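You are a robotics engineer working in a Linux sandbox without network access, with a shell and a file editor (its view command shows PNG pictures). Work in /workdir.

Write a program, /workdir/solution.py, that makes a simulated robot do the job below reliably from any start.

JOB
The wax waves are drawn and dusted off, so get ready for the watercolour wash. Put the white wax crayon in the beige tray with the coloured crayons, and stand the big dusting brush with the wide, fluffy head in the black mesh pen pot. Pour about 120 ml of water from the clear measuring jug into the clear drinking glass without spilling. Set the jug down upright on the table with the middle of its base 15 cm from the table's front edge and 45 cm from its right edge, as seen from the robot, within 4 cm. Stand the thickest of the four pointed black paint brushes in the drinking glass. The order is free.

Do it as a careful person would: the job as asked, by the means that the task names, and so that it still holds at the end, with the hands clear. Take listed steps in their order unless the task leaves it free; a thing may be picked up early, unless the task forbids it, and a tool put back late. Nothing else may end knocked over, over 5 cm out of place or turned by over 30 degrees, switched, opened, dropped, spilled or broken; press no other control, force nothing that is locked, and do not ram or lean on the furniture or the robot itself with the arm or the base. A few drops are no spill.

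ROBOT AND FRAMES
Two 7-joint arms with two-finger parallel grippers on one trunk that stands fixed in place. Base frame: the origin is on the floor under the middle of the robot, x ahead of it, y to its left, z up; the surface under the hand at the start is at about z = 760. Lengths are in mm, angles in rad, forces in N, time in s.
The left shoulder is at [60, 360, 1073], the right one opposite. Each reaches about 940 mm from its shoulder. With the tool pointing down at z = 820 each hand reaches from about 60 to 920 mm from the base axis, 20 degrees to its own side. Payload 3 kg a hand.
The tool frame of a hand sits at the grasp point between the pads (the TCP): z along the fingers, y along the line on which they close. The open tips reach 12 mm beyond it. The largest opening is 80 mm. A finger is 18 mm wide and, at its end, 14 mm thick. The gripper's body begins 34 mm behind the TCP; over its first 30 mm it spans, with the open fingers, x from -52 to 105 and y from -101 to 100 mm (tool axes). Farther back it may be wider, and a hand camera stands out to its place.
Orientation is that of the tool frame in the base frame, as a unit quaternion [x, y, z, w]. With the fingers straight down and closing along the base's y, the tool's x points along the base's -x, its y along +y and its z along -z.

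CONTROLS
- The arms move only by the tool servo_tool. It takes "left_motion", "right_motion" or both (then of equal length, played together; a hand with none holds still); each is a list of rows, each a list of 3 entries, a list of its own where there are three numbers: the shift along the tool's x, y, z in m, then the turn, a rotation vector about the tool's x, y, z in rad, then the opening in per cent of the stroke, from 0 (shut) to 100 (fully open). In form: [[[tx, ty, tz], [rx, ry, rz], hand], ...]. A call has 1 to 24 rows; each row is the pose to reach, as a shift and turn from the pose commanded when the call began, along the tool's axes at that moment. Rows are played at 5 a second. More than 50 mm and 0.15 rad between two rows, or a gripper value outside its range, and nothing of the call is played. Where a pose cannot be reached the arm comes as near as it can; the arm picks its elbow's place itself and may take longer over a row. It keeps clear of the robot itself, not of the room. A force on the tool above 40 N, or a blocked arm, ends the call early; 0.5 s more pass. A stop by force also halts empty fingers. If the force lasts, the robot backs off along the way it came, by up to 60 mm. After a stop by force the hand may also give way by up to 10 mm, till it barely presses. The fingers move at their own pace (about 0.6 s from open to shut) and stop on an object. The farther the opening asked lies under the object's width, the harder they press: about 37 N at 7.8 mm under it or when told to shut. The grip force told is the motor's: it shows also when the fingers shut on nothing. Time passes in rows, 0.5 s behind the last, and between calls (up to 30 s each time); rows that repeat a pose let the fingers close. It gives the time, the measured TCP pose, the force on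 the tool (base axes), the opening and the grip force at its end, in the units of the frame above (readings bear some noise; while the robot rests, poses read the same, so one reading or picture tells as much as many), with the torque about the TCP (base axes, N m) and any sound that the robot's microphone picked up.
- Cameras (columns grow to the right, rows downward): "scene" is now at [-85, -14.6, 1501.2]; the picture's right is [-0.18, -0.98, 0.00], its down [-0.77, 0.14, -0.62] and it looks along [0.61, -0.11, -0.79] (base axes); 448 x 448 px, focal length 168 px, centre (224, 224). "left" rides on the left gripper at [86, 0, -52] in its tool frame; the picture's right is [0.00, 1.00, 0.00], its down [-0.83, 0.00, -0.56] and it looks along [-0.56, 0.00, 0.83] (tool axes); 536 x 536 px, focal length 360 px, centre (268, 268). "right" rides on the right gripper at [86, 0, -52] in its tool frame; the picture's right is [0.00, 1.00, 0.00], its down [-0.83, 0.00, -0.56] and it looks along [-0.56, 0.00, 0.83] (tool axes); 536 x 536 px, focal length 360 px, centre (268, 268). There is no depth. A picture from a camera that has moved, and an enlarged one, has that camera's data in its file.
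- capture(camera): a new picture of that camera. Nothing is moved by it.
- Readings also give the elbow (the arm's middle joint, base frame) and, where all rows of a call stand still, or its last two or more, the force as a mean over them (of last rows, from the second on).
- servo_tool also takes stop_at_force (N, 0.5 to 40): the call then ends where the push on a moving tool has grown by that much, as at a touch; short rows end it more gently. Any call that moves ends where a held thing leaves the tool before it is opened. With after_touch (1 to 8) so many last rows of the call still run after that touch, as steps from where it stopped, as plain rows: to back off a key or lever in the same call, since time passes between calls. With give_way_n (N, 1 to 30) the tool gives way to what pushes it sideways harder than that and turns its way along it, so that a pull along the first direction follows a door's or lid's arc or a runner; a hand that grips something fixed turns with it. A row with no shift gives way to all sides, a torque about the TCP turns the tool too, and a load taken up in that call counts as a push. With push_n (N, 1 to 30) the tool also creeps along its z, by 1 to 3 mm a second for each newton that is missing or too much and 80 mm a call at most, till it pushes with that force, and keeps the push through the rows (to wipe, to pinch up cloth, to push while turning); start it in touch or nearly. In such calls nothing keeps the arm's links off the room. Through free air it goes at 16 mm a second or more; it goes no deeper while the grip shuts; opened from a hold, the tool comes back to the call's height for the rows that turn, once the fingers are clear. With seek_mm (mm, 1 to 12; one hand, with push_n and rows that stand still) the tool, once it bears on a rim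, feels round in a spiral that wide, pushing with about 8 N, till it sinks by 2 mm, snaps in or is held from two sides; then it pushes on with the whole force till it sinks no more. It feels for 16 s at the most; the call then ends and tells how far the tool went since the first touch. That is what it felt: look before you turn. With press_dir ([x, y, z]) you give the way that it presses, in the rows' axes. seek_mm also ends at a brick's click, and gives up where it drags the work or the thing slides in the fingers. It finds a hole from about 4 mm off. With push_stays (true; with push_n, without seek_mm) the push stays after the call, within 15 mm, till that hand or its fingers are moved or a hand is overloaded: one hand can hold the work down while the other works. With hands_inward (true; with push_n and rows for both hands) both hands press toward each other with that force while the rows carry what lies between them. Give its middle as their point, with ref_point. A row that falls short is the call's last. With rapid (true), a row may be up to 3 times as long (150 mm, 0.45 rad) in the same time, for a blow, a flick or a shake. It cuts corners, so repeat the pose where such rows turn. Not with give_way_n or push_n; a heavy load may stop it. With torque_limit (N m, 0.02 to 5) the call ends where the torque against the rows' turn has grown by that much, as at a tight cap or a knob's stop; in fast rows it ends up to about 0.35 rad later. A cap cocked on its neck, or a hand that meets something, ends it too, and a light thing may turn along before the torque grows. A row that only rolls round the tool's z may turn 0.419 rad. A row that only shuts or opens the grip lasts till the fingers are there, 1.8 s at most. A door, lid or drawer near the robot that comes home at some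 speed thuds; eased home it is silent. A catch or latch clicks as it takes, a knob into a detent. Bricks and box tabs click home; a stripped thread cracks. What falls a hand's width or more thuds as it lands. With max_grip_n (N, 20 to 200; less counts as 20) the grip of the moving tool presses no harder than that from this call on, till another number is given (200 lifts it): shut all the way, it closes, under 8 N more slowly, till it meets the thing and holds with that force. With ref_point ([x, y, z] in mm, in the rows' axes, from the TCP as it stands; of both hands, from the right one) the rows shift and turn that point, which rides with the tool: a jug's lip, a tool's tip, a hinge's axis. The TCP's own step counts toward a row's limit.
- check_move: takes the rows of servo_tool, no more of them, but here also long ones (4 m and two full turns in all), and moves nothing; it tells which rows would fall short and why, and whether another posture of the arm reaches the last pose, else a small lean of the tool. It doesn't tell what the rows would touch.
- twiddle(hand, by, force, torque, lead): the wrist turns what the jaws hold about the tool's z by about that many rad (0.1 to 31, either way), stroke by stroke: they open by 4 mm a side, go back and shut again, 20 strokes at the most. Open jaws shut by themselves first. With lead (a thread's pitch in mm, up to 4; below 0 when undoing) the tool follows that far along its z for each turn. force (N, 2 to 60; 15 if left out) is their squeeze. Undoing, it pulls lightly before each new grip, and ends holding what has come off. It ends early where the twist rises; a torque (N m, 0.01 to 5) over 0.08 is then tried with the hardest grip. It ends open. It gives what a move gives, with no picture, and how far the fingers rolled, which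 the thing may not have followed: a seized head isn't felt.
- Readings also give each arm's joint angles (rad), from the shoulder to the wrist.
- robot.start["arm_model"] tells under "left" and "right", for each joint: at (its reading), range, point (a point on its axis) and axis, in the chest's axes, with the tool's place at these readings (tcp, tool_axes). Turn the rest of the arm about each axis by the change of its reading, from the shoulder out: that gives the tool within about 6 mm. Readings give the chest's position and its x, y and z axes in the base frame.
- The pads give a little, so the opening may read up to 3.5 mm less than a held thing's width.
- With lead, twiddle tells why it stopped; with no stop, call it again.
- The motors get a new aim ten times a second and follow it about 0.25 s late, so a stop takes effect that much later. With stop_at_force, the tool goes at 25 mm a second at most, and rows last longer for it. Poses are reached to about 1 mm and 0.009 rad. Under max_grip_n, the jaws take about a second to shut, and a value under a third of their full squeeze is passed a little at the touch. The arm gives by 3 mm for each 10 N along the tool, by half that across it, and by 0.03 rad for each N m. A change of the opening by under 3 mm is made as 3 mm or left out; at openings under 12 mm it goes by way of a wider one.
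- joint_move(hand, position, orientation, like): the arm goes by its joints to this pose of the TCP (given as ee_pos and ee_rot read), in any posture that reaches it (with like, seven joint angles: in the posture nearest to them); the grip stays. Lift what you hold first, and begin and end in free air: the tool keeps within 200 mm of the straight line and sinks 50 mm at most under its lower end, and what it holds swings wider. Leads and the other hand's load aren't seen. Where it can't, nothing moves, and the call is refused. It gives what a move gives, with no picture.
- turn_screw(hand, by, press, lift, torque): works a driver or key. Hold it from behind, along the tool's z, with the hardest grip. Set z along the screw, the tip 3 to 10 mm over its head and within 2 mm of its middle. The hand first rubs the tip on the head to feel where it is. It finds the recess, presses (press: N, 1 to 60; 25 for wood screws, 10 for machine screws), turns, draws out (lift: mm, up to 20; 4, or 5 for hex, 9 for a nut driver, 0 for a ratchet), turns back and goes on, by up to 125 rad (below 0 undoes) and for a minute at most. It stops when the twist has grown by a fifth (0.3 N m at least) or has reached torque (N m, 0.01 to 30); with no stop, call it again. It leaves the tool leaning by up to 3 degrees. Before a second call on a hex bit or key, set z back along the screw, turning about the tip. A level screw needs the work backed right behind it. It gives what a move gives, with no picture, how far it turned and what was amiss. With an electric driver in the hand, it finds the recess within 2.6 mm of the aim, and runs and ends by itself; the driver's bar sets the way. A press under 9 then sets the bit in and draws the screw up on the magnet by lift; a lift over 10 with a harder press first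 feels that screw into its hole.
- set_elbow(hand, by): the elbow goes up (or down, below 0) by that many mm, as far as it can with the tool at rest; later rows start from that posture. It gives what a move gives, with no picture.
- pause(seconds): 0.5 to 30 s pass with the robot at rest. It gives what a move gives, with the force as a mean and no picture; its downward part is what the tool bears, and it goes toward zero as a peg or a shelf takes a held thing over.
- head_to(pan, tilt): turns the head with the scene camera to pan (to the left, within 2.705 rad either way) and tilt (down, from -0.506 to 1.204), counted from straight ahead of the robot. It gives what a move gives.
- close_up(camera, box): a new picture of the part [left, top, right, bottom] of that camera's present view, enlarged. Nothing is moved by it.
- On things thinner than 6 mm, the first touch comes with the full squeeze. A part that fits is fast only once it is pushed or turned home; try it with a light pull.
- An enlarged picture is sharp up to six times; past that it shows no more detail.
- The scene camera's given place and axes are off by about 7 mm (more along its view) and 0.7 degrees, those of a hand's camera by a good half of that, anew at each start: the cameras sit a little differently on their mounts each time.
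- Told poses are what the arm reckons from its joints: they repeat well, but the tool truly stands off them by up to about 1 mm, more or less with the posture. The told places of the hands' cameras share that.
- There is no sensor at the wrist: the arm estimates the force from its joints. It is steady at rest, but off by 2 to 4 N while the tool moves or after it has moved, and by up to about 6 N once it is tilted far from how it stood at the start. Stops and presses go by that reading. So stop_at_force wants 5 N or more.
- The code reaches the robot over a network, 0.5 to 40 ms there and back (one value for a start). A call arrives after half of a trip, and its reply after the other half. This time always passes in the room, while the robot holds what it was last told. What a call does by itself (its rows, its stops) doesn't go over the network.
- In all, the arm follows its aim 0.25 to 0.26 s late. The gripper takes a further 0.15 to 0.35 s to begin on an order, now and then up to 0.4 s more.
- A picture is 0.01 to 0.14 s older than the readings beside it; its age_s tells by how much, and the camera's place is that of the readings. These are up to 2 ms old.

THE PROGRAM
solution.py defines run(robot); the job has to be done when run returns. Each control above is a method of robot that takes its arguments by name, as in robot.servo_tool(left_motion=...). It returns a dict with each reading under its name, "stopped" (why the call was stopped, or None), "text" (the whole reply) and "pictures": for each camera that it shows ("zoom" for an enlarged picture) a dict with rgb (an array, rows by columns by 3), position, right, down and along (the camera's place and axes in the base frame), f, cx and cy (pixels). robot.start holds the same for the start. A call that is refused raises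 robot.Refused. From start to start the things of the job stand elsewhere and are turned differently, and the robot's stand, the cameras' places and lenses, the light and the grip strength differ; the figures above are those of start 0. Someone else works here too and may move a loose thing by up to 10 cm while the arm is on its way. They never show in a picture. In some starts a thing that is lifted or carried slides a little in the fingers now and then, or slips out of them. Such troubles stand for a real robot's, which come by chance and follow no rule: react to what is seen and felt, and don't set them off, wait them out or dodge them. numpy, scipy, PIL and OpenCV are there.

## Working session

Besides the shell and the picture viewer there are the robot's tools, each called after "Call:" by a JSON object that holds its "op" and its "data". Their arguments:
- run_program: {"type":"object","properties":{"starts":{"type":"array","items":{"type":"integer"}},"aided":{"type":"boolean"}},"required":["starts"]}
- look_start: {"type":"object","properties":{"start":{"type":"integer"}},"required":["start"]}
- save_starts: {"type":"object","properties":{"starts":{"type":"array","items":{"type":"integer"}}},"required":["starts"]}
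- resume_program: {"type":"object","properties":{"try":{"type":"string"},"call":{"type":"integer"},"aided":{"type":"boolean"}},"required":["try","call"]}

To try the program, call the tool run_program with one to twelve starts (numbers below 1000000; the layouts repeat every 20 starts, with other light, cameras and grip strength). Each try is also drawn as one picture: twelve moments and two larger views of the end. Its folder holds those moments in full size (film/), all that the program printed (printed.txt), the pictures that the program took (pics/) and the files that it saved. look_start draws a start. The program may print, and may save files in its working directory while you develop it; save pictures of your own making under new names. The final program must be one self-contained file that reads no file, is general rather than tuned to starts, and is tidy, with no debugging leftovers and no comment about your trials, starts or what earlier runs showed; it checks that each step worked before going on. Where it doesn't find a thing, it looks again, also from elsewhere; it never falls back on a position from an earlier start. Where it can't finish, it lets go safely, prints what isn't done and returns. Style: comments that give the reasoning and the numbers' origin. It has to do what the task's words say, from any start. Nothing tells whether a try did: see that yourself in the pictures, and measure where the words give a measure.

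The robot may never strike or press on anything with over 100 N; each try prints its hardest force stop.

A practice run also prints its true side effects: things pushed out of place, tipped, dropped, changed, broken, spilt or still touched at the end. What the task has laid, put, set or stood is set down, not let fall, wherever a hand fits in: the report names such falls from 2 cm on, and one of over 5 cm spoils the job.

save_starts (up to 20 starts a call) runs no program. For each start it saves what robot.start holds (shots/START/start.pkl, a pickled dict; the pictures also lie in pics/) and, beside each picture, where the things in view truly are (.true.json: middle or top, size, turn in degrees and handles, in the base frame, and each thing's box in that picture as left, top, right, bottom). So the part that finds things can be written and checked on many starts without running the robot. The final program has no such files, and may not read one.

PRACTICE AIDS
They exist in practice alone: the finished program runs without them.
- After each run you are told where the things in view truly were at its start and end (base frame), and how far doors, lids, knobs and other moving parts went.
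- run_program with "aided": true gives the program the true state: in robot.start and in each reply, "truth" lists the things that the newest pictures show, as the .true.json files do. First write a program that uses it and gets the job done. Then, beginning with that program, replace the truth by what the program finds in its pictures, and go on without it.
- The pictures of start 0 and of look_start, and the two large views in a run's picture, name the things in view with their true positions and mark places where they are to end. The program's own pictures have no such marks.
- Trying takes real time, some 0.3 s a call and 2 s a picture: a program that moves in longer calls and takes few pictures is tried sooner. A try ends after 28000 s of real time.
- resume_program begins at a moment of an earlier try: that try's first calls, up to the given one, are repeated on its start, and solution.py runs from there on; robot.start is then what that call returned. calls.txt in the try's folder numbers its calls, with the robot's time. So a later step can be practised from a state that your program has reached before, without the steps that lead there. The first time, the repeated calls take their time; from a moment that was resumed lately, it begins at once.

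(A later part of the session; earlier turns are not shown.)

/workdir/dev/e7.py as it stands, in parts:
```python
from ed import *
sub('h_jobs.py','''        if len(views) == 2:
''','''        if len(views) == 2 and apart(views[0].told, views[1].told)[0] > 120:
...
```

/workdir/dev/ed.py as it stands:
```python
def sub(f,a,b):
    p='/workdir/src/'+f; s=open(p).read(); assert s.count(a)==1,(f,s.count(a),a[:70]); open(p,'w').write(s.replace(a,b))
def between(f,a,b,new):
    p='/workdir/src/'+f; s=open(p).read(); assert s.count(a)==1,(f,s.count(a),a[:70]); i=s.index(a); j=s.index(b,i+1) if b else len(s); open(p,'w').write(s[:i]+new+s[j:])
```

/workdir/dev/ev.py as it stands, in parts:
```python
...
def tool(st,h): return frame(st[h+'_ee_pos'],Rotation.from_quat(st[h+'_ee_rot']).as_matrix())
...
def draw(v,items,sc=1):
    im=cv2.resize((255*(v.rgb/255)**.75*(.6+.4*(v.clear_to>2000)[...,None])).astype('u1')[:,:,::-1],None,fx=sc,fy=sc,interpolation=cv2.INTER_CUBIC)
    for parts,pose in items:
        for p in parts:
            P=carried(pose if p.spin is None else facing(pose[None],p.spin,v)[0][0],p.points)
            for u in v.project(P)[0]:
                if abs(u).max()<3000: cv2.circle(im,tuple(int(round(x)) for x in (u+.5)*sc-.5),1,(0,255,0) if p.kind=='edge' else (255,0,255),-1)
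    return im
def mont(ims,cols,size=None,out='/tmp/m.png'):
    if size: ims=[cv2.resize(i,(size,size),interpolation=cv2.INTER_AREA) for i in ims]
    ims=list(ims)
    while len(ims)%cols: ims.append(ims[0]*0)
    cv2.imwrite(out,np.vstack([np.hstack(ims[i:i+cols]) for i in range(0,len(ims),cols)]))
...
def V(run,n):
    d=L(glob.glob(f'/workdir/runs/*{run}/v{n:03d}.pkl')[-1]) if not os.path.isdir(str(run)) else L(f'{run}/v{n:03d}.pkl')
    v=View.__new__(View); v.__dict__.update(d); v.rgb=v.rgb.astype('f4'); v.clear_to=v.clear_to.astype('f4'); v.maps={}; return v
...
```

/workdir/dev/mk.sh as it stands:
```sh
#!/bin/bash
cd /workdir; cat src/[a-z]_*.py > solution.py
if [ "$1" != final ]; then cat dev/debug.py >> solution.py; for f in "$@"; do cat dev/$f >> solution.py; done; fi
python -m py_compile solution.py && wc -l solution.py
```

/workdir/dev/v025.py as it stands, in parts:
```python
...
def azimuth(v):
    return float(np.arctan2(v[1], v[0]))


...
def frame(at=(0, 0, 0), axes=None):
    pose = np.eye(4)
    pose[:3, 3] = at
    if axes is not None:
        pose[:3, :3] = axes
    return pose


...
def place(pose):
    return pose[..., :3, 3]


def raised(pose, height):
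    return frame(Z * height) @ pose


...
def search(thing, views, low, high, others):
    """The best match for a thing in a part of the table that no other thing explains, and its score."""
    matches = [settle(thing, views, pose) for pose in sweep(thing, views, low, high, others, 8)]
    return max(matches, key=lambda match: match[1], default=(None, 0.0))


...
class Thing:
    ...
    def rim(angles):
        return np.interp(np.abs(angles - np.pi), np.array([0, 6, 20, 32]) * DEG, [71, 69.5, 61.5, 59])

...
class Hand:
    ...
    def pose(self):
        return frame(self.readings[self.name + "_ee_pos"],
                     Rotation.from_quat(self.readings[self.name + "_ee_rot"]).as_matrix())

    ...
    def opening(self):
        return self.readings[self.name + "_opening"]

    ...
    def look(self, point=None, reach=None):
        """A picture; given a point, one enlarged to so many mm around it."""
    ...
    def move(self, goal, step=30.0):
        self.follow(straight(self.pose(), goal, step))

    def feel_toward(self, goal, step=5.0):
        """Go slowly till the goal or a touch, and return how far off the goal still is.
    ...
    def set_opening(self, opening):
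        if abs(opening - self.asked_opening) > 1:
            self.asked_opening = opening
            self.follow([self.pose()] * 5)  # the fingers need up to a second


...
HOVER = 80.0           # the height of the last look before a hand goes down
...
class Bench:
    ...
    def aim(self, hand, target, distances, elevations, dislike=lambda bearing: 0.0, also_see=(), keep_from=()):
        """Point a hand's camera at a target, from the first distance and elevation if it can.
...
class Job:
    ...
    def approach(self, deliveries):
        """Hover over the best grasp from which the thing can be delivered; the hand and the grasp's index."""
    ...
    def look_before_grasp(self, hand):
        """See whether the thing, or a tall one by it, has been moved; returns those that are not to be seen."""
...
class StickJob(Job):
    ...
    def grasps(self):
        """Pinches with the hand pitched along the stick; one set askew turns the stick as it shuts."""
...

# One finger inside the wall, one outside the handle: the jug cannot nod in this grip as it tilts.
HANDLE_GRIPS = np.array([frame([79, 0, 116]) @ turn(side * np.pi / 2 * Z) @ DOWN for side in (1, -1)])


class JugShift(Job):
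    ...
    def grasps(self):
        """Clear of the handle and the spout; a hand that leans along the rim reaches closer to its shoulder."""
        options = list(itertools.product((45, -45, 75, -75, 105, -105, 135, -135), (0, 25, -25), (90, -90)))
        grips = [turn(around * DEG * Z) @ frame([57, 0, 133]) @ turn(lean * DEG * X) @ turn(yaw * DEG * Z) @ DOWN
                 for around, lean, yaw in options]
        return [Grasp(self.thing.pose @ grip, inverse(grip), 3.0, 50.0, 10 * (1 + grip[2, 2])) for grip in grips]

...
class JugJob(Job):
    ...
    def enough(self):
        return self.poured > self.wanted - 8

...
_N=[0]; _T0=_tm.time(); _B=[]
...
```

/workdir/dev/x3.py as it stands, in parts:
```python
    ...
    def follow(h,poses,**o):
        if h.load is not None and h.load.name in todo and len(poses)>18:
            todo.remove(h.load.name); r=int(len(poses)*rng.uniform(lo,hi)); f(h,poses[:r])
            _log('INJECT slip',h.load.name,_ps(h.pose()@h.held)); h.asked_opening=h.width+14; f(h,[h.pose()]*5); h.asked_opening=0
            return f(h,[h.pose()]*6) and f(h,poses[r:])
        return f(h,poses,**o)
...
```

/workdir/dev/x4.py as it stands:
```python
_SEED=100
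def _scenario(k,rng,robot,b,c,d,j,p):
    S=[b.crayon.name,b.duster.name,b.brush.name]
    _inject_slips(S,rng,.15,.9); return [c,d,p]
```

```bash
cd /workdir/dev; cat > x5.py <<'E'
_SEED=0
def _scenario(k,rng,robot,b,c,d,j,p):
    hand,i=j.approach(j.places); j.look_before_grasp(hand); g=j.grasps()[i]; tool=g.tool
    side=azimuth(tool[:3,0])+np.pi
    b.aim(hand.other,place(tool),(330,400,480),(15,25),lambda x:4*np.sin(x-side)**2,keep_from=[tool])
    hand.move(raised(tool,HOVER)); hand.feel_toward(raised(tool,4))
    for dz in range(0,-14,-2):
        hand.follow([raised(tool,dz)]*4); f=hand.readings[hand.name+'_ft_force']; print(dz,round(hand.pose()[2,3]-760,1),f)
        if abs(f[2])>7: break
    for dz in (0,12,16,19,22,25):
        hand.move(raised(tool,dz),5.); hand.set_opening(0); o=hand.opening()
        try:
            hand.move(raised(tool,dz+6),2.); hand.follow([hand.pose()]*12)
        except Trouble as e: print(e)
        hand.other.look(place(tool),70)
        print('slide',dz,o,hand.opening(),hand.readings[hand.name+'_finger_force'],hand.readings[hand.name+'_ft_force'],_N[0]-1)
        lost=hand.opening()<40
        if not lost: hand.move(raised(tool,dz),2.)
        hand.set_opening(80)
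        if lost: break
    hand.move(raised(tool,HOVER),10.)
    return []
E
./mk.sh x3.py x5.py
```

```text
1976 solution.py
```

Call:
{"op": "run_program", "data": {"starts": [9,13], "aided": true}}

```text
start 9: the program ran to its end; ended at 128 s after 70 calls; force stops 0; side effects: jug is still touched; picture: runs/026_start9/film.png
truly, at the start (base frame, mm): white wax crayon middle [736.0, 155.0, 768.0], turned 93.0 degrees; crayon tray top [415.0, 419.0, 762.0], turned 87.0 degrees; soft dusting brush middle [330.0, 180.0, 770.0], turned -90.0 degrees; pen pot top [531.0, 349.0, 764.0], turned 96.0 degrees; measuring jug middle [488.0, -207.0, 832.0], turned 44.0 degrees; brush glass middle [411.0, 65.0, 806.0], turned 18.0 degrees; front of the craft table top [405.0, 100.0, 760.0], turned -90.0 degrees; thick paint brush middle [552.0, 49.0, 766.0], turned 81.0 degrees; pen pot middle [531.0, 349.0, 809.0], turned 96.0 degrees; mixing flap middle [618.0, -71.0, 771.0], turned to 180.0 degrees (shut 0.0, open 180.0); pink paint pan middle [661.0, -95.0, 766.0], turned -101.0 degrees; dark indigo paint pan middle [658.0, -111.0, 766.0], turned -101.0 degrees; orange pan of yellow paint middle [665.0, -73.0, 766.0], turned -101.0 degrees; brown paint pan middle [655.0, -127.0, 766.0], turned -101.0 degrees; dark violet paint pan middle [669.0, -54.0, 766.0], turned -101.0 degrees; crimson paint pan middle [673.0, -33.0, 766.0], turned -101.0 degrees
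truly, at the end (base frame, mm): crayon tray top [415.0, 419.0, 762.0], turned 87.0 degrees; soft dusting brush middle [330.0, 180.0, 770.0], turned -90.0 degrees; measuring jug middle [491.0, -205.0, 839.0], turned 37.0 degrees; brush glass middle [411.0, 65.0, 806.0], turned 18.0 degrees; front of the craft table top [405.0, 100.0, 760.0], turned -90.0 degrees; thick paint brush middle [552.0, 49.0, 766.0], turned 81.0 degrees; mixing flap middle [618.0, -71.0, 771.0], turned to 180.0 degrees (shut 0.0, open 180.0); pan clip middle [648.0, -109.0, 767.0], slid to -0.1 (shut 0.0, open 1.0); brown paint pan middle [655.0, -127.0, 766.0], turned -101.0 degrees; dark indigo paint pan middle [658.0, -111.0, 766.0], turned -101.0 degrees; pan clip middle [651.0, -93.0, 767.0], slid to -0.1 (shut 0.0, open 1.0); pink paint pan middle [661.0, -95.0, 766.0], turned -101.0 degrees; pan clip middle [656.0, -71.0, 767.0], slid to -0.1 (shut 0.0, open 1.0); orange pan of yellow paint middle [665.0, -73.0, 766.0], turned -101.0 degrees; dark green paint pan middle [690.0, -132.0, 766.0], turned -101.0 degrees; red paint pan middle [693.0, -112.0, 766.0], turned -101.0 degrees
truly, parts that move: mixing flap turns from 0 (shut) to 180 (open) degrees: 180 at the start, 180 to 180 on the way, 180 at the end; heat tool switch slides from 0 (shut) to 12 (open) mm: 0 at the start, 0 to 0 on the way, 0 at the end; pan clip slides from 0 (shut) to 1 (open) mm: -0.1 at the start, -0.1 to -0.1 on the way, -0.1 at the end
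0 116.6 [1.1, 0.9, -0.6]
-2 114.1 [1.4, 0.7, 0.5]
-4 111.4 [0.8, 1.7, 0.3]
-6 110.9 [0.9, 2.4, 0.7]
-8 110.7 [-0.8, -0.5, 7.1]
slide 0 48.3 47.9 32.7 [0.8, -0.2, -4.9] 9
slide 12 47.3 47.1 34.0 [1.1, 0.9, -6.0] 10
slide 16 46.2 46.2 31.4 [1.2, 0.6, -4.4] 11
slide 19 45.0 44.8 33.3 [-0.1, 0.3, -4.3] 12
CRASH Trouble('the right arm was stopped: stopped in row 4 (right hand): the held thing left the tool; the commanded pose is now the measured one')

start 13: the program ran to its end; ended at 157 s after 86 calls; force stops 0; side effects: none; picture: runs/026_start13/film.png
truly, at the start (base frame, mm): white wax crayon middle [736.0, 105.0, 768.0], turned 93.0 degrees; crayon tray top [466.0, 173.0, 762.0], turned -73.0 degrees; soft dusting brush middle [301.0, 0.0, 770.0], turned -92.0 degrees; pen pot top [529.0, 367.0, 764.0], turned -15.0 degrees; measuring jug middle [368.0, -256.0, 832.0], turned 30.0 degrees; brush glass middle [445.0, -42.0, 806.0], turned -22.0 degrees; front of the craft table top [405.0, 50.0, 760.0], turned -90.0 degrees; thick paint brush middle [581.0, 114.0, 766.0], turned -89.0 degrees; pen pot middle [529.0, 367.0, 809.0], turned -15.0 degrees; yellow wax crayon middle [448.0, 234.0, 766.0], turned 17.0 degrees; orange wax crayon middle [451.0, 223.0, 766.0], turned 18.0 degrees; red wax crayon middle [454.0, 212.0, 766.0], turned 17.0 degrees; blue wax crayon middle [458.0, 201.0, 766.0], turned 18.0 degrees; green wax crayon middle [461.0, 190.0, 766.0], turned 17.0 degrees; crayon tray middle [466.0, 173.0, 769.0], turned -73.0 degrees; fine paint brush middle [672.0, 273.0, 763.0], turned 4.0 degrees
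truly, at the end (base frame, mm): crayon tray top [466.0, 173.0, 762.0], turned -73.0 degrees; soft dusting brush middle [301.0, 0.0, 770.0], turned -92.0 degrees; pen pot top [529.0, 367.0, 764.0], turned -15.0 degrees; measuring jug middle [368.0, -257.0, 832.0], turned 34.0 degrees; brush glass middle [445.0, -42.0, 806.0], turned -22.0 degrees; front of the craft table top [405.0, 50.0, 760.0], turned -90.0 degrees; thick paint brush middle [581.0, 114.0, 766.0], turned -89.0 degrees; pen pot middle [529.0, 367.0, 809.0], turned -15.0 degrees; roll of paper tape middle [595.0, -460.0, 766.0], turned -90.0 degrees
truly, parts that move: mixing flap turns from 0 (shut) to 180 (open) degrees: 180 at the start, 180 to 180 on the way, 180 at the end; heat tool switch slides from 0 (shut) to 12 (open) mm: 0 at the start, 0 to 0 on the way, 0 at the end
0 116.1 [-0.4, 0.3, 2.8]
-2 114.0 [-0.4, -1.1, 2.7]
-4 112.3 [1.3, -0.7, 1.9]
-6 110.6 [-0.6, -0.6, 5.1]
-8 110.8 [0.7, -2.0, 11.1]
slide 0 48.8 48.2 22.0 [-0.1, -1.0, -5.4] 9
slide 12 47.4 47.4 22.1 [1.4, -0.2, -3.6] 10
slide 16 46.8 46.6 22.8 [-0.1, -0.1, -4.6] 11
slide 19 46.2 46.0 22.3 [1.3, 0.1, -5.0] 12
slide 22 44.6 44.4 22.4 [-0.2, -1.5, -5.9] 13
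slide 25 39.6 39.6 22.9 [-0.1, -0.7, -4.2] 14
undone []
```

```bash
cd /workdir; grep "paint brush" runs/025_start208/log.txt | cut -c1-140;  grep "paint brush" runs/020_start119/log.txt | cut -c1-140; grep "paint brush" runs/019_start108/log.txt | cut -c1-140; cd dev; cat > /tmp/a.py <<'E'
import sys; sys.path.insert(0,'/workdir/dev')
from ev import *
import re
ims=[]
for r in ('025_start208','020_start119'):
    n=int(re.search(r'just_moved thick paint brush (\d+)',open(f'/workdir/runs/{r}/log.txt').read()).group(1))
    for k in (n-2,n-1,n): ims.append(draw(V(r,k),[]))
mont(ims,3,500)
E
python /tmp/a.py
```

```text
[111|26] table thick paint brush True (544.8,-124.6,766.0 y-76 t0) [0.86 0.85 0.83]
[1269|349] spot thick paint brush [47] True (544.1,-125.1,766.0 y-76 t0) same 0.86 other 0.59
[1286|359] just_moved thick paint brush 48 False
[1306|363] took thick paint brush left (539.2,-105.7,773.2 y121 t0) at [-20.   0.   7.] width 9.9 39.0
[1342|376] hold thick paint brush 49 True 0.93 [-0.   0.3 -0.1] [ 0.3  0.2 -0. ] (388.8,-78.4,991.9 y-1 t68)
[104|26] table thick paint brush True (641.6,14.4,766.0 y91 t0) [0.87 0.78 0.72]
[1118|318] spot thick paint brush [40] True (641.0,17.7,766.0 y91 t0) same 0.90 other 0.59
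[1142|333] took thick paint brush left (641.3,-6.9,775.9 y91 t25) at [-25.   0.  10.] width 9.7 40.5
[1177|347] hold thick paint brush 41 True 0.94 [ 0.1 -0.  -0.1] [ 3.2 -0.2  0.7] (431.2,49.4,988.5 y-1 t68)
[104|26] table thick paint brush True (542.4,-122.1,766.0 y-76 t0) [0.87 0.86 0.8 ]
[1357|383] spot thick paint brush [44] True (542.1,-124.3,766.0 y-76 t0) same 0.86 other 0.42
[1380|396] took thick paint brush left (538.4,-109.4,775.9 y104 t25) at [-15.  -0.  10.] width 10.1 32.9
[1415|411] hold thick paint brush 45 True 0.93 [ 0.1  0.4 -0.1] [-2.8  0.3 -0.3] (388.8,-78.7,988.5 y1 t69)Traceback (most recent call last):
  File "/tmp/a.py", line 6, in <module>
    n=int(re.search(r'just_moved thick paint brush (\d+)',open(f'/workdir/runs/{r}/log.txt').read()).group(1))
          ^^^^^^^^^^^^^^^^^^^^^^^^^^^^^^^^^^^^^^^^^^^^^^^^^^^^^^^^^^^^^^^^^^^^^^^^^^^^^^^^^^^^^^^^^^^^^^^^
AttributeError: 'NoneType' object has no attribute 'group'
```

View /tmp/m.png

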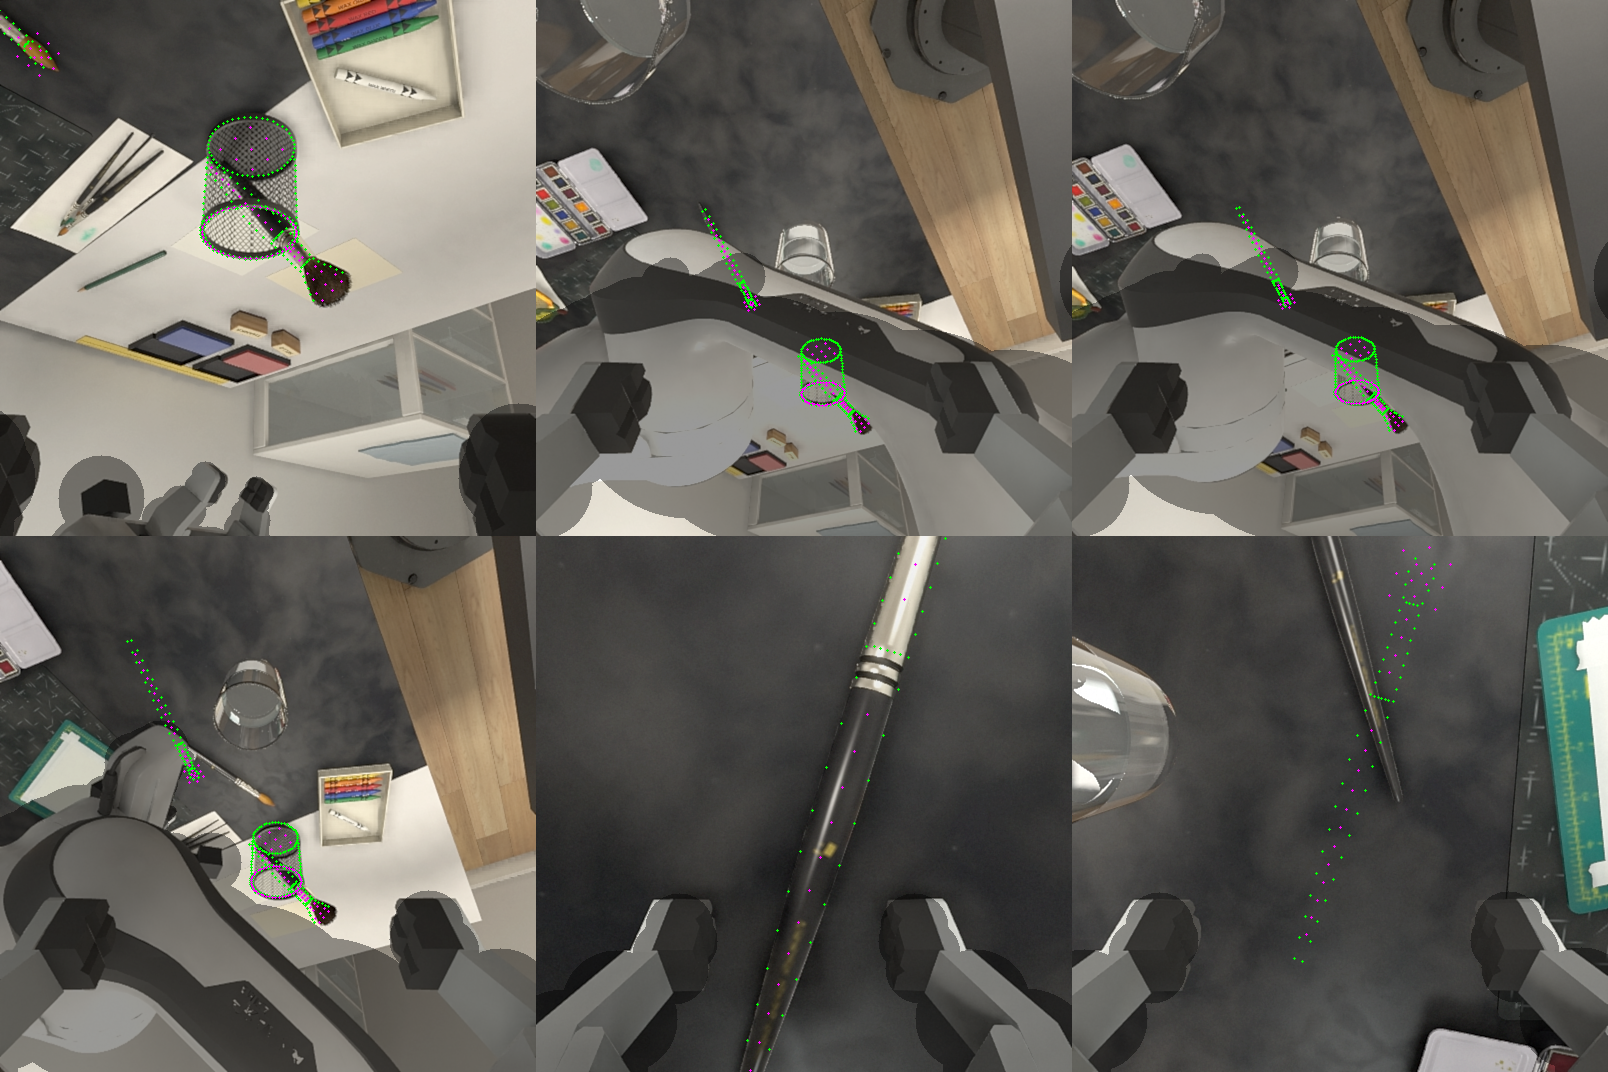

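```bash
cd /workdir/dev; cat > /tmp/a.py <<'E'
import sys; sys.path.insert(0,'/workdir/dev')
from ev import *
ims=[draw(V(r,k),[]) for r,k in (('025_start208',1),('025_start208',47),('025_start208',48),('020_start119',1),('020_start119',40),('020_start119',39))]
mont(ims,3,500)
E
python /tmp/a.py; grep "felt\|best" ../runs/025_start208/log.txt | cut -c1-90;
```

```text
[186|66] best left 72 (1.1, 0) 38 (737.0,7.8,861.7 y-87 t25) [0.4 0.8 0.  1.4 0.5 0.8 1.7]
[212|77] felt left 9.7 (736.7,10.0,778.6 y-87 t25) [-0.5, 0.6, 0.4]
[250|92] best left 1 (1.3, 0) 9 (357.3,309.5,859.6 y-127 t25) [ 0.1 -0.1 -0.   2.8  0.5  0
[262|97] best right 54 (0.5, 0) 66 (361.5,67.4,1029.6 y-90 t11) [ 0.3 -0.1  0.7  2.3  0.3 
[320|124] best left 54 (1.8, 0) 6 (299.6,92.2,854.7 y-93 t25) [ 0.6 -0.1  0.4  2.8  1.5  0
[326|128] best right 39 (0.0, 0) 101 (263.1,-124.0,1097.1 y-165 t6) [ 0.  -1.1  0.7  2.7  
[401|161] best left 12 (1.6, 0) 13 (490.2,340.0,1022.8 y-0 t40) [ 0.1  0.1 -0.1  2.   0.  
[409|165] best right 32 (3.0, 0) 34 (387.6,103.6,1095.8 y-120 t26) [-0.2 -0.3  1.1  2.3  0
[437|177] felt left 3.9 (511.7,340.1,896.3 y0 t40) [0.8, -1.1, -0.2]
[470|196] best right 0 (1.1, 0) 2 (384.5,-347.8,955.6 y175 t0) [-0.6 -0.6  0.7  2.9  0.5  
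[482|204] best left 85 (2.0, 0) 11 (533.6,-157.6,1089.5 y60 t21) [ 0.5  0.4  0.3  1.5  0.3
[506|216] best right None None 0 (381.9,-344.9,890.4 y177 t0) [-0.6 -0.4  0.8  2.9  0.6  0
[548|234] best right 13 (1.6, 0) 21 (301.6,-114.1,1042.2 y-75 t35) [ 0.  -0.3  0.6  2.4  0
[565|242] best left 8 (0.4, 0) 39 (558.7,139.1,1017.3 y60 t34) [ 0.3  0.1 -0.1  2.   0.6  
[1194|316] best right 2 (1.9, 0) 57 (461.2,-282.7,975.1 y150 t2) [-0.7 -0.4  0.9  2.6  0.4
[1206|322] best left 12 (5.5, 0) 29 (420.7,-78.1,1092.9 y90 t26) [ 0.6 -0.1  0.2  2.2  0.5
[1234|332] felt right 6.7 (462.0,-285.0,880.9 y151 t3) [-0.5, 0.8, -1.9]
[1261|346] best left 8 (4.5, 0) 6 (540.0,-105.2,854.1 y121 t0) [ 0.7  0.6  0.   1.7 -0.   
[1266|349] best right 48 (0.2, 0) 62 (343.1,-232.3,1098.4 y-120 t6) [-0.1 -1.   0.4  2.7  
[1333|373] best left 12 (2.8, 0) 12 (388.2,-78.4,1012.9 y179 t68) [0.6 0.6 0.1 1.5 0.6 2. 
[1340|376] best right 34 (0.4, 0) 46 (334.2,-340.9,1095.0 y-105 t26) [-0.2 -1.  -0.1  2.9 
[1396|404] best right 68 (0.1, 0) 232 (428.0,-325.1,1031.6 y-105 t29) [-0.4 -0.4  0.7  2.5
```

View /tmp/m.png

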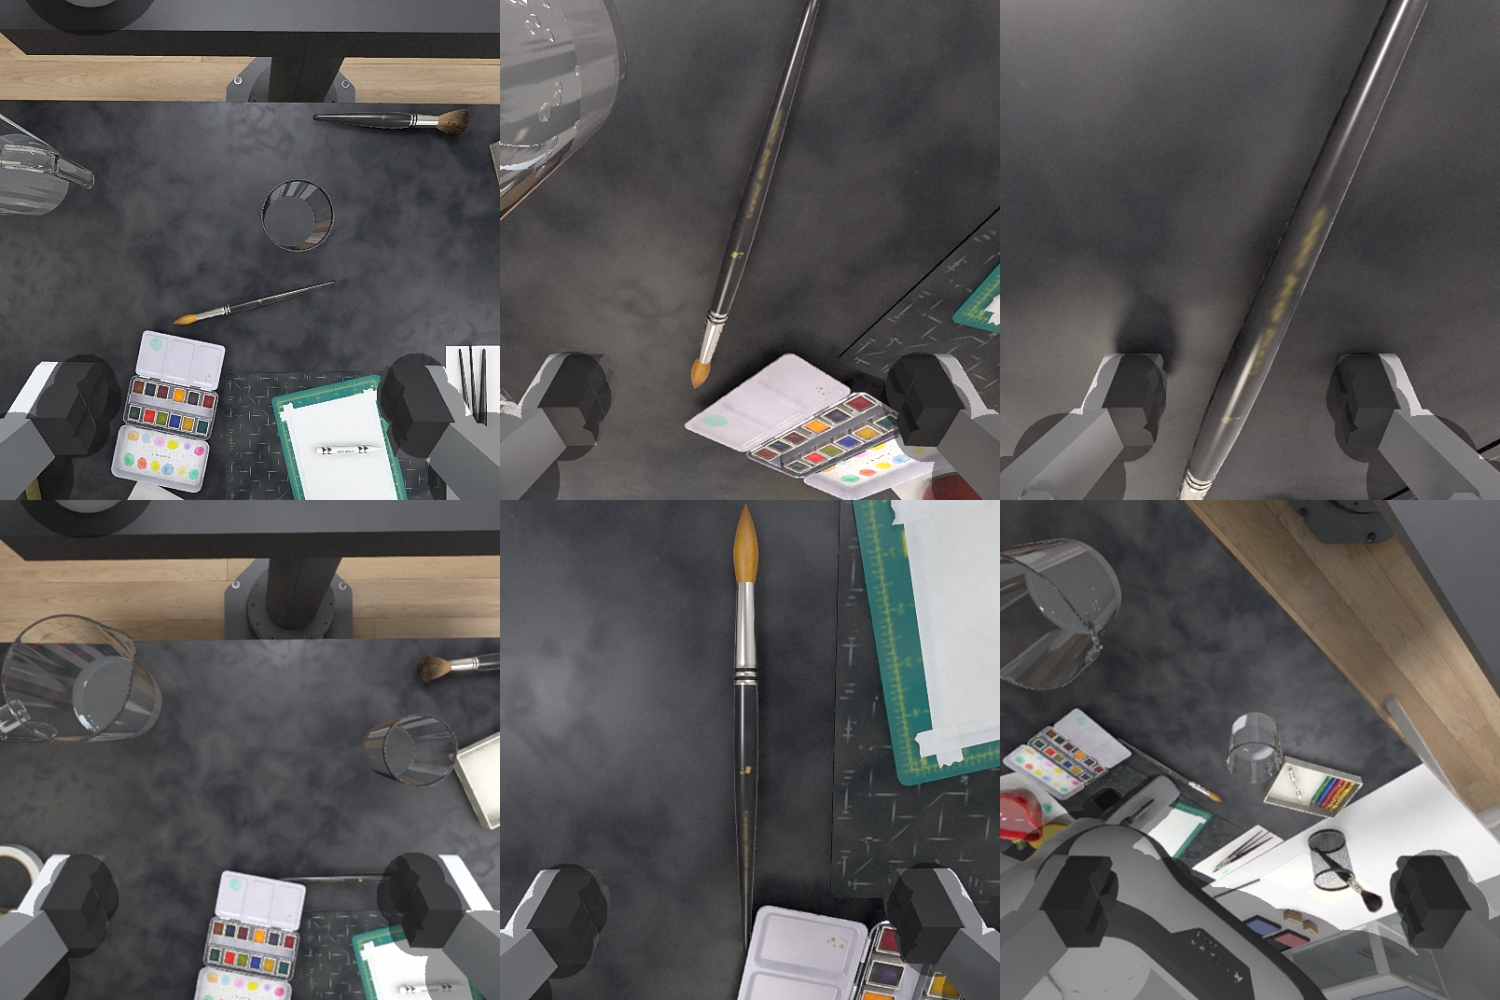

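```bash
cd /workdir/dev; cat water.py; python water.py 025
```

```text
"""python water.py 020: the last calm close-up of each try, with ticks for 100/120/140 ml; and the last standing views"""
from ev import *
import re
ims=[]
for d in sorted(glob.glob(f'/workdir/runs/{sys.argv[1]}_*')):
    log=open(d+'/log.txt').read(); m=re.findall(r'level (\d+) .*\n.*calm (\S+) (\S+)',log)
    if not m: print(d,'no calm'); continue
    v=V(d,int(m[-1][0])+1); g=TH('glass'); g.pose=v.poses['glass']
    im=np.ascontiguousarray((255*(v.rgb/255)**.7).astype('u1')[:,:,::-1]); a0=azimuth(place(v.told)-place(g.pose))
    ls=np.arange(12,80,.1)
    for ml,c in ((100,(255,128,0)),(120,(0,255,0)),(140,(0,0,255))):
        l=np.interp(ml,volume_at(g,ls),ls)
        for a in (-100,-90,-80,-30,0,30,80,90,100,180):
            p=v.project((place(g.pose)+heading(a0+a*DEG)*g.radius(l)+Z*l)[None])[0][0]; cv2.circle(im,tuple(int(round(x)) for x in p),2,c,-1)
    im=cv2.resize(im[::-1,::-1],(400,400),interpolation=cv2.INTER_AREA); cv2.putText(im,d.split('start')[-1]+f' {volume_at(g,float(m[-1][2])):.0f}',(5,20),0,.7,(0,255,255),2); ims.append(im)
mont(ims,4)
```

View /tmp/m.png

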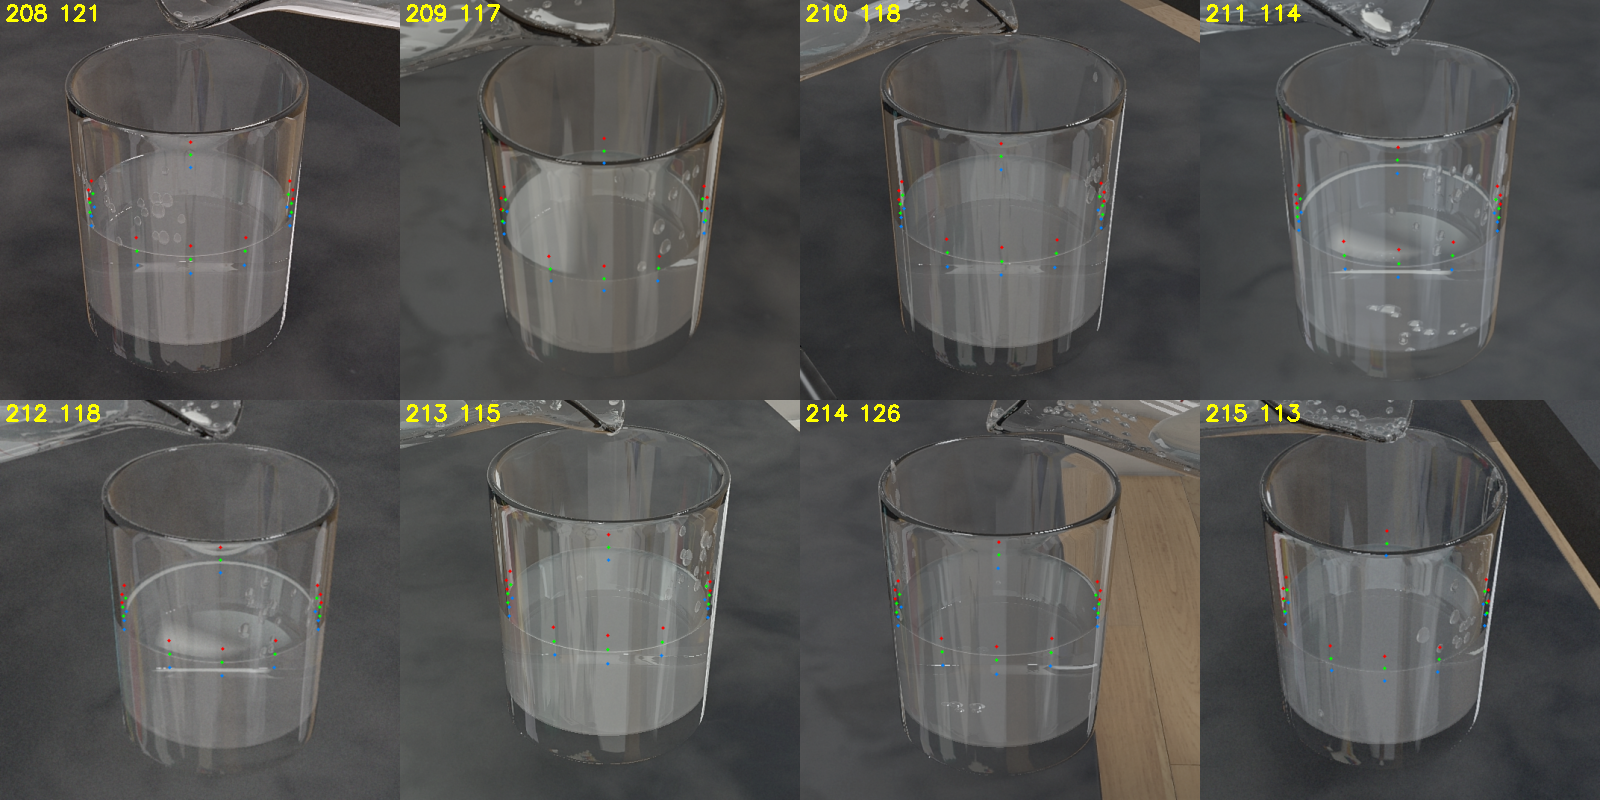

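```bash
cd /workdir/dev; cat > /tmp/e.py <<'E'
import sys; sys.path.insert(0,'/workdir/dev')
from ed import *
f='h_jobs.py'
sub(f,"""as it tilts.
HANDLE_GRIPS = np.array([frame([79, 0, 116])""","""as it tilts.
# It is as deep as leaves 2 mm between the gripper's body and the rim.
HANDLE_GRIPS = np.array([frame([79, 0, 113])""")
sub(f,"return self.poured > self.wanted - 8","return self.poured > self.wanted - 5  # half of what the smallest step adds")
E
python /tmp/e.py; sed -i 's/_SEED=100/_SEED=300/' x4.py; sed -i 's/rng,.15,.9/rng,.1,.6/' x4.py; ./mk.sh x3.py x4.py
```

```text
1959 solution.py
```

Call:
{"op": "run_program", "data": {"starts": [4,12,16,5,14,17], "aided": true}}

```text
start 4: the program ran to its end; ended at 484 s after 243 calls; force stops 0; side effects: none; picture: runs/027_start4/film.png
truly, at the start (base frame, mm): white wax crayon middle [686.0, 55.0, 768.0], turned 93.0 degrees; crayon tray top [346.0, 40.0, 762.0], turned -40.0 degrees; soft dusting brush middle [329.0, 284.0, 770.0], turned -12.0 degrees; pen pot top [475.0, 401.0, 764.0], turned 104.0 degrees; measuring jug middle [430.0, -230.0, 832.0], turned -155.0 degrees; brush glass middle [261.0, -115.0, 806.0], turned 106.0 degrees; front of the craft table top [355.0, 0.0, 760.0], turned -90.0 degrees; thick paint brush middle [537.0, 67.0, 766.0], turned 73.0 degrees; fine paint brush middle [622.0, 224.0, 763.0], turned 4.0 degrees; thin paint brush middle [642.0, 215.0, 764.0], turned 7.0 degrees; medium paint brush middle [651.0, 234.0, 765.0], turned 0.0 degrees; narrow brush towel middle [661.0, 228.0, 760.0], its own corners [[546.0, 266.0, 760.0], [548.0, 186.0, 760.0], [777.0, 191.0, 762.0], [775.0, 270.0, 761.0]], 100% lying open; pen pot middle [475.0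, 401.0, 809.0], turned 104.0 degrees; left-edge tape strip middle [686.0, 99.0, 764.0], turned -166.0 degrees; olive pan of lemon paint middle [647.0, -195.0, 766.0], turned -101.0 degrees; blue paint pan middle [650.0, -178.0, 766.0], turned -101.0 degrees
truly, at the end (base frame, mm): white wax crayon middle [371.0, 21.0, 766.0], turned 88.0 degrees; crayon tray top [347.0, 39.0, 762.0], turned -40.0 degrees; soft dusting brush middle [454.0, 402.0, 850.0], turned 179.0 degrees; pen pot top [475.0, 401.0, 764.0], turned 104.0 degrees; measuring jug middle [430.0, -230.0, 832.0], turned -155.0 degrees; brush glass middle [261.0, -115.0, 806.0], turned 106.0 degrees; front of the craft table top [355.0, 0.0, 760.0], turned -90.0 degrees; thick paint brush middle [228.0, -131.0, 862.0], turned 29.0 degrees; brush glass top [261.0, -115.0, 772.0], turned 106.0 degrees; pen pot middle [475.0, 401.0, 809.0], turned 104.0 degrees; roll of paper tape middle [545.0, -510.0, 766.0], turned -90.0 degrees; heat tool switch middle [669.0, -603.0, 815.0], slid to 0.0 (shut 0.0, open 12.0); flat greeting card middle [590.0, 530.0, 760.0], turned -93.0 degrees
truly, parts that move: mixing flap turns from 0 (shut) to 180 (open) degrees: 180 at the start, 180 to 180 on the way, 180 at the end; heat tool switch slides from 0 (shut) to 12 (open) mm: 0 at the start, 0 to 0 on the way, 0 at the end
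Trouble: the white crayon slipped out of the fingers.
Trouble: the white crayon slipped out of the fingers.
Trouble: the dusting brush slipped out of the fingers.
Trouble: the thick paint brush slipped out of the fingers.
undone []

start 12: the program ran to its end; ended at 826 s after 386 calls; force stops 0; side effects: none; picture: runs/027_start12/film.png
truly, at the start (base frame, mm): white wax crayon middle [786.0, 205.0, 768.0], turned 93.0 degrees; crayon tray top [471.0, 340.0, 762.0], turned 99.0 degrees; soft dusting brush middle [349.0, 228.0, 770.0], turned 82.0 degrees; pen pot top [590.0, 440.0, 764.0], turned -90.0 degrees; measuring jug middle [478.0, -57.0, 832.0], turned 64.0 degrees; brush glass middle [449.0, 116.0, 806.0], turned -101.0 degrees; front of the craft table top [455.0, 150.0, 760.0], turned -90.0 degrees; thick paint brush middle [628.0, 209.0, 766.0], turned -85.0 degrees; brush glass top [449.0, 116.0, 772.0], turned -101.0 degrees; mixing flap middle [668.0, -21.0, 771.0], turned to 180.0 degrees (shut 0.0, open 180.0); pen pot middle [590.0, 440.0, 809.0], turned -90.0 degrees; dark indigo paint pan middle [708.0, -61.0, 766.0], turned -101.0 degrees; pink paint pan middle [711.0, -45.0, 766.0], turned -101.0 degrees; brown paint pan middle [705.0, -77.0, 766.0], turned -101.0 degrees; orange pan of yellow paint middle [715.0, -22.0, 766.0], turned -101.0 degrees; dark violet paint pan middle [719.0, -4.0, 766.0], turned -101.0 degrees
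truly, at the end (base frame, mm): white wax crayon middle [472.0, 378.0, 766.0], turned -139.0 degrees; crayon tray top [475.0, 346.0, 762.0], turned 93.0 degrees; soft dusting brush middle [573.0, 451.0, 849.0], turned 149.0 degrees; pen pot top [590.0, 440.0, 764.0], turned -90.0 degrees; measuring jug middle [478.0, -57.0, 832.0], turned 64.0 degrees; brush glass middle [449.0, 116.0, 806.0], turned -101.0 degrees; front of the craft table top [455.0, 150.0, 760.0], turned -90.0 degrees; thick paint brush middle [426.0, 87.0, 862.0], turned 55.0 degrees; brush glass top [449.0, 116.0, 772.0], turned -101.0 degrees; pen pot middle [590.0, 440.0, 809.0], turned -90.0 degrees; crayon tray middle [475.0, 346.0, 769.0], turned 93.0 degrees; green wax crayon middle [479.0, 341.0, 766.0], turned 179.0 degrees
truly, parts that move: mixing flap turns from 0 (shut) to 180 (open) degrees: 180 at the start, 180 to 180 on the way, 180 at the end
Trouble: the white crayon slipped out of the fingers.
Trouble: the dusting brush slipped out of the fingers.
Trouble: no hand can get at the dusting brush.
Trouble: the fingers did not get the dusting brush.
Trouble: the dusting brush has been moved.
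Trouble: no hand can get at the dusting brush.
Trouble: the thick paint brush slipped out of the fingers.
undone []

start 16: the program ran to its end; ended at 489 s after 241 calls; force stops 0; side effects: none; picture: runs/027_start16/film.png
truly, at the start (base frame, mm): white wax crayon middle [786.0, 5.0, 768.0], turned 93.0 degrees; crayon tray top [381.0, 258.0, 762.0], turned -1.0 degrees; soft dusting brush middle [380.0, 30.0, 770.0], turned -90.0 degrees; pen pot top [586.0, 251.0, 764.0], turned -172.0 degrees; measuring jug middle [534.0, -350.0, 832.0], turned 167.0 degrees; brush glass middle [456.0, -73.0, 806.0], turned -170.0 degrees; front of the craft table top [455.0, -50.0, 760.0], turned -90.0 degrees; thick paint brush middle [592.0, -91.0, 766.0], turned 115.0 degrees; brush glass top [456.0, -73.0, 772.0], turned -170.0 degrees; pen pot middle [586.0, 251.0, 809.0], turned -172.0 degrees; mixing flap middle [668.0, -221.0, 771.0], turned to 180.0 degrees (shut 0.0, open 180.0)
truly, at the end (base frame, mm): white wax crayon middle [408.0, 254.0, 766.0], turned -53.0 degrees; crayon tray top [381.0, 258.0, 762.0], turned -1.0 degrees; soft dusting brush middle [567.0, 258.0, 849.0], turned 160.0 degrees; pen pot top [586.0, 251.0, 764.0], turned -172.0 degrees; measuring jug middle [534.0, -350.0, 832.0], turned 167.0 degrees; brush glass middle [456.0, -74.0, 806.0], turned -170.0 degrees; front of the craft table top [455.0, -50.0, 760.0], turned -90.0 degrees; thick paint brush middle [420.0, -80.0, 862.0], turned 2.0 degrees; brush glass top [456.0, -74.0, 772.0], turned -170.0 degrees
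truly, parts that move: mixing flap turns from 0 (shut) to 180 (open) degrees: 180 at the start, 180 to 180 on the way, 180 at the end; pan clip slides from 0 (shut) to 1 (open) mm: -0.1 at the start, -0.1 to -0.1 on the way, -0.1 at the end
Trouble: the white crayon slipped out of the fingers.
Trouble: the dusting brush slipped out of the fingers.
Trouble: the thick paint brush slipped out of the fingers.
undone []

start 5: the program ran to its end; ended at 533 s after 252 calls; force stops 0; side effects: none; picture: runs/027_start5/film.png
truly, at the start (base frame, mm): white wax crayon middle [786.0, 5.0, 768.0], turned 93.0 degrees; crayon tray top [447.0, 237.0, 762.0], turned 66.0 degrees; soft dusting brush middle [362.0, 15.0, 770.0], turned 104.0 degrees; pen pot top [590.0, 240.0, 764.0], turned -90.0 degrees; measuring jug middle [413.0, -336.0, 832.0], turned -39.0 degrees; brush glass middle [481.0, -13.0, 806.0], turned 151.0 degrees; front of the craft table top [455.0, -50.0, 760.0], turned -90.0 degrees; thick paint brush middle [603.0, -34.0, 766.0], turned 75.0 degrees; pen pot middle [590.0, 240.0, 809.0], turned -90.0 degrees; green wax crayon middle [440.0, 220.0, 766.0], turned 156.0 degrees; blue wax crayon middle [435.0, 210.0, 766.0], turned 158.0 degrees; crayon tray middle [447.0, 237.0, 769.0], turned 66.0 degrees; red wax crayon middle [431.0, 199.0, 766.0], turned 156.0 degrees; orange wax crayon middle [426.0, 189.0, 766.0], turned 158.0 degrees; yellow wax crayon middle [421.0, 178.0, 766.0], turned 156.0 degrees; mixing flap middle [668.0, -221.0, 771.0], turned to 180.0 degrees (shut 0.0, open 180.0)
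truly, at the end (base frame, mm): white wax crayon middle [459.0, 264.0, 766.0], turned -165.0 degrees; crayon tray top [447.0, 237.0, 762.0], turned 66.0 degrees; soft dusting brush middle [570.0, 246.0, 849.0], turned 165.0 degrees; pen pot top [590.0, 240.0, 764.0], turned -90.0 degrees; measuring jug middle [413.0, -336.0, 832.0], turned -39.0 degrees; brush glass middle [481.0, -13.0, 806.0], turned 151.0 degrees; front of the craft table top [455.0, -50.0, 760.0], turned -90.0 degrees; thick paint brush middle [444.0, -13.0, 861.0], turned -1.0 degrees; brush glass top [481.0, -13.0, 772.0], turned 151.0 degrees
truly, parts that move: mixing flap turns from 0 (shut) to 180 (open) degrees: 180 at the start, 180 to 180 on the way, 180 at the end
Trouble: the white crayon slipped out of the fingers.
Trouble: the dusting brush slipped out of the fingers.
Trouble: the thick paint brush slipped out of the fingers.
undone []

start 14: the program ran to its end; ended at 714 s after 348 calls; force stops 0; side effects: none; picture: runs/027_start14/film.png
truly, at the start (base frame, mm): white wax crayon middle [836.0, 205.0, 768.0], turned 93.0 degrees; crayon tray top [565.0, 284.0, 762.0], turned 15.0 degrees; soft dusting brush middle [423.0, -16.0, 770.0], turned 91.0 degrees; pen pot top [640.0, 440.0, 764.0], turned -90.0 degrees; measuring jug middle [603.0, 3.0, 832.0], turned -168.0 degrees; brush glass middle [404.0, 158.0, 806.0], turned 14.0 degrees; front of the craft table top [505.0, 150.0, 760.0], turned -90.0 degrees; thick paint brush middle [670.0, 249.0, 766.0], turned -90.0 degrees; mixing flap middle [718.0, -21.0, 771.0], turned to 180.0 degrees (shut 0.0, open 180.0); yellow wax crayon middle [503.0, 267.0, 766.0], turned 105.0 degrees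; orange wax crayon middle [514.0, 270.0, 766.0], turned 107.0 degrees; brown paint pan middle [755.0, -77.0, 766.0], turned -101.0 degrees; red wax crayon middle [526.0, 273.0, 766.0], turned 105.0 degrees; dark indigo paint pan middle [758.0, -61.0, 766.0], turned -101.0 degrees; blue wax crayon middle [537.0, 276.0, 766.0], turned 107.0 degrees; pink paint pan middle [761.0, -45.0, 766.0], turned -101.0 degrees
truly, at the end (base frame, mm): white wax crayon middle [593.0, 292.0, 766.0], turned 68.0 degrees; crayon tray top [565.0, 284.0, 762.0], turned 15.0 degrees; soft dusting brush middle [514.0, 56.0, 770.0], turned 58.0 degrees; pen pot top [640.0, 440.0, 764.0], turned -90.0 degrees; measuring jug middle [603.0, 3.0, 832.0], turned -168.0 degrees; brush glass middle [486.0, 137.0, 806.0], turned 13.0 degrees; front of the craft table top [505.0, 150.0, 760.0], turned -90.0 degrees; thick paint brush middle [451.0, 127.0, 861.0], turned 14.0 degrees; brush glass top [486.0, 137.0, 772.0], turned 13.0 degrees; pen pot middle [640.0, 440.0, 809.0], turned -90.0 degrees
truly, parts that move: mixing flap turns from 0 (shut) to 180 (open) degrees: 180 at the start, 180 to 180 on the way, 180 at the end
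Trouble: the white crayon slipped out of the fingers.
Trouble: the dusting brush slipped out of the fingers.
Trouble: no hand can get at the dusting brush.
Trouble: no hand can get at the dusting brush.
Trouble: no hand can get at the dusting brush.
Trouble: no hand can get at the dusting brush.
Trouble: the thick paint brush slipped out of the fingers.
Trouble: no hand can get at the dusting brush.
Trouble: no hand can get at the dusting brush.
Trouble: no hand can get at the dusting brush.
Trouble: no hand can get at the dusting brush.
Trouble: no hand can get at the dusting brush.
undone ['stand the dusting brush in the pen pot']

start 17: the program ran to its end; ended at 607 s after 300 calls; force stops 0; side effects: none; picture: runs/027_start17/film.png
truly, at the start (base frame, mm): white wax crayon middle [786.0, 5.0, 768.0], turned 93.0 degrees; crayon tray top [452.0, 254.0, 762.0], turned 2.0 degrees; soft dusting brush middle [380.0, 30.0, 770.0], turned -90.0 degrees; pen pot top [589.0, 326.0, 764.0], turned 83.0 degrees; measuring jug middle [429.0, -416.0, 832.0], turned 177.0 degrees; brush glass middle [525.0, -96.0, 806.0], turned 101.0 degrees; front of the craft table top [455.0, -50.0, 760.0], turned -90.0 degrees; thick paint brush middle [588.0, 108.0, 766.0], turned -88.0 degrees; brush glass top [525.0, -96.0, 772.0], turned 101.0 degrees; green wax crayon middle [434.0, 253.0, 766.0], turned 92.0 degrees; crayon tray middle [452.0, 254.0, 769.0], turned 2.0 degrees; pen pot middle [589.0, 326.0, 809.0], turned 83.0 degrees; blue wax crayon middle [423.0, 253.0, 766.0], turned 94.0 degrees; red wax crayon middle [411.0, 252.0, 766.0], turned 92.0 degrees; orange wax crayon middle [400.0, 252.0, 766.0], turned 94.0 degrees; yellow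 wax crayon middle [388.0, 251.0, 766.0], turned 92.0 degrees
truly, at the end (base frame, mm): white wax crayon middle [480.0, 251.0, 766.0], turned -126.0 degrees; crayon tray top [452.0, 253.0, 762.0], turned 2.0 degrees; soft dusting brush middle [568.0, 329.0, 849.0], turned 167.0 degrees; pen pot top [589.0, 326.0, 764.0], turned 83.0 degrees; measuring jug middle [429.0, -416.0, 832.0], turned 177.0 degrees; brush glass middle [525.0, -96.0, 806.0], turned 101.0 degrees; front of the craft table top [455.0, -50.0, 760.0], turned -90.0 degrees; thick paint brush middle [488.0, -94.0, 862.0], turned -1.0 degrees; brush glass top [525.0, -96.0, 772.0], turned 101.0 degrees
truly, parts that move: mixing flap turns from 0 (shut) to 180 (open) degrees: 180 at the start, 180 to 180 on the way, 180 at the end
Trouble: the white crayon slipped out of the fingers.
Trouble: the dusting brush slipped out of the fingers.
Trouble: the dusting brush slipped out of the fingers.
Trouble: the thick paint brush slipped out of the fingers.
undone []
```

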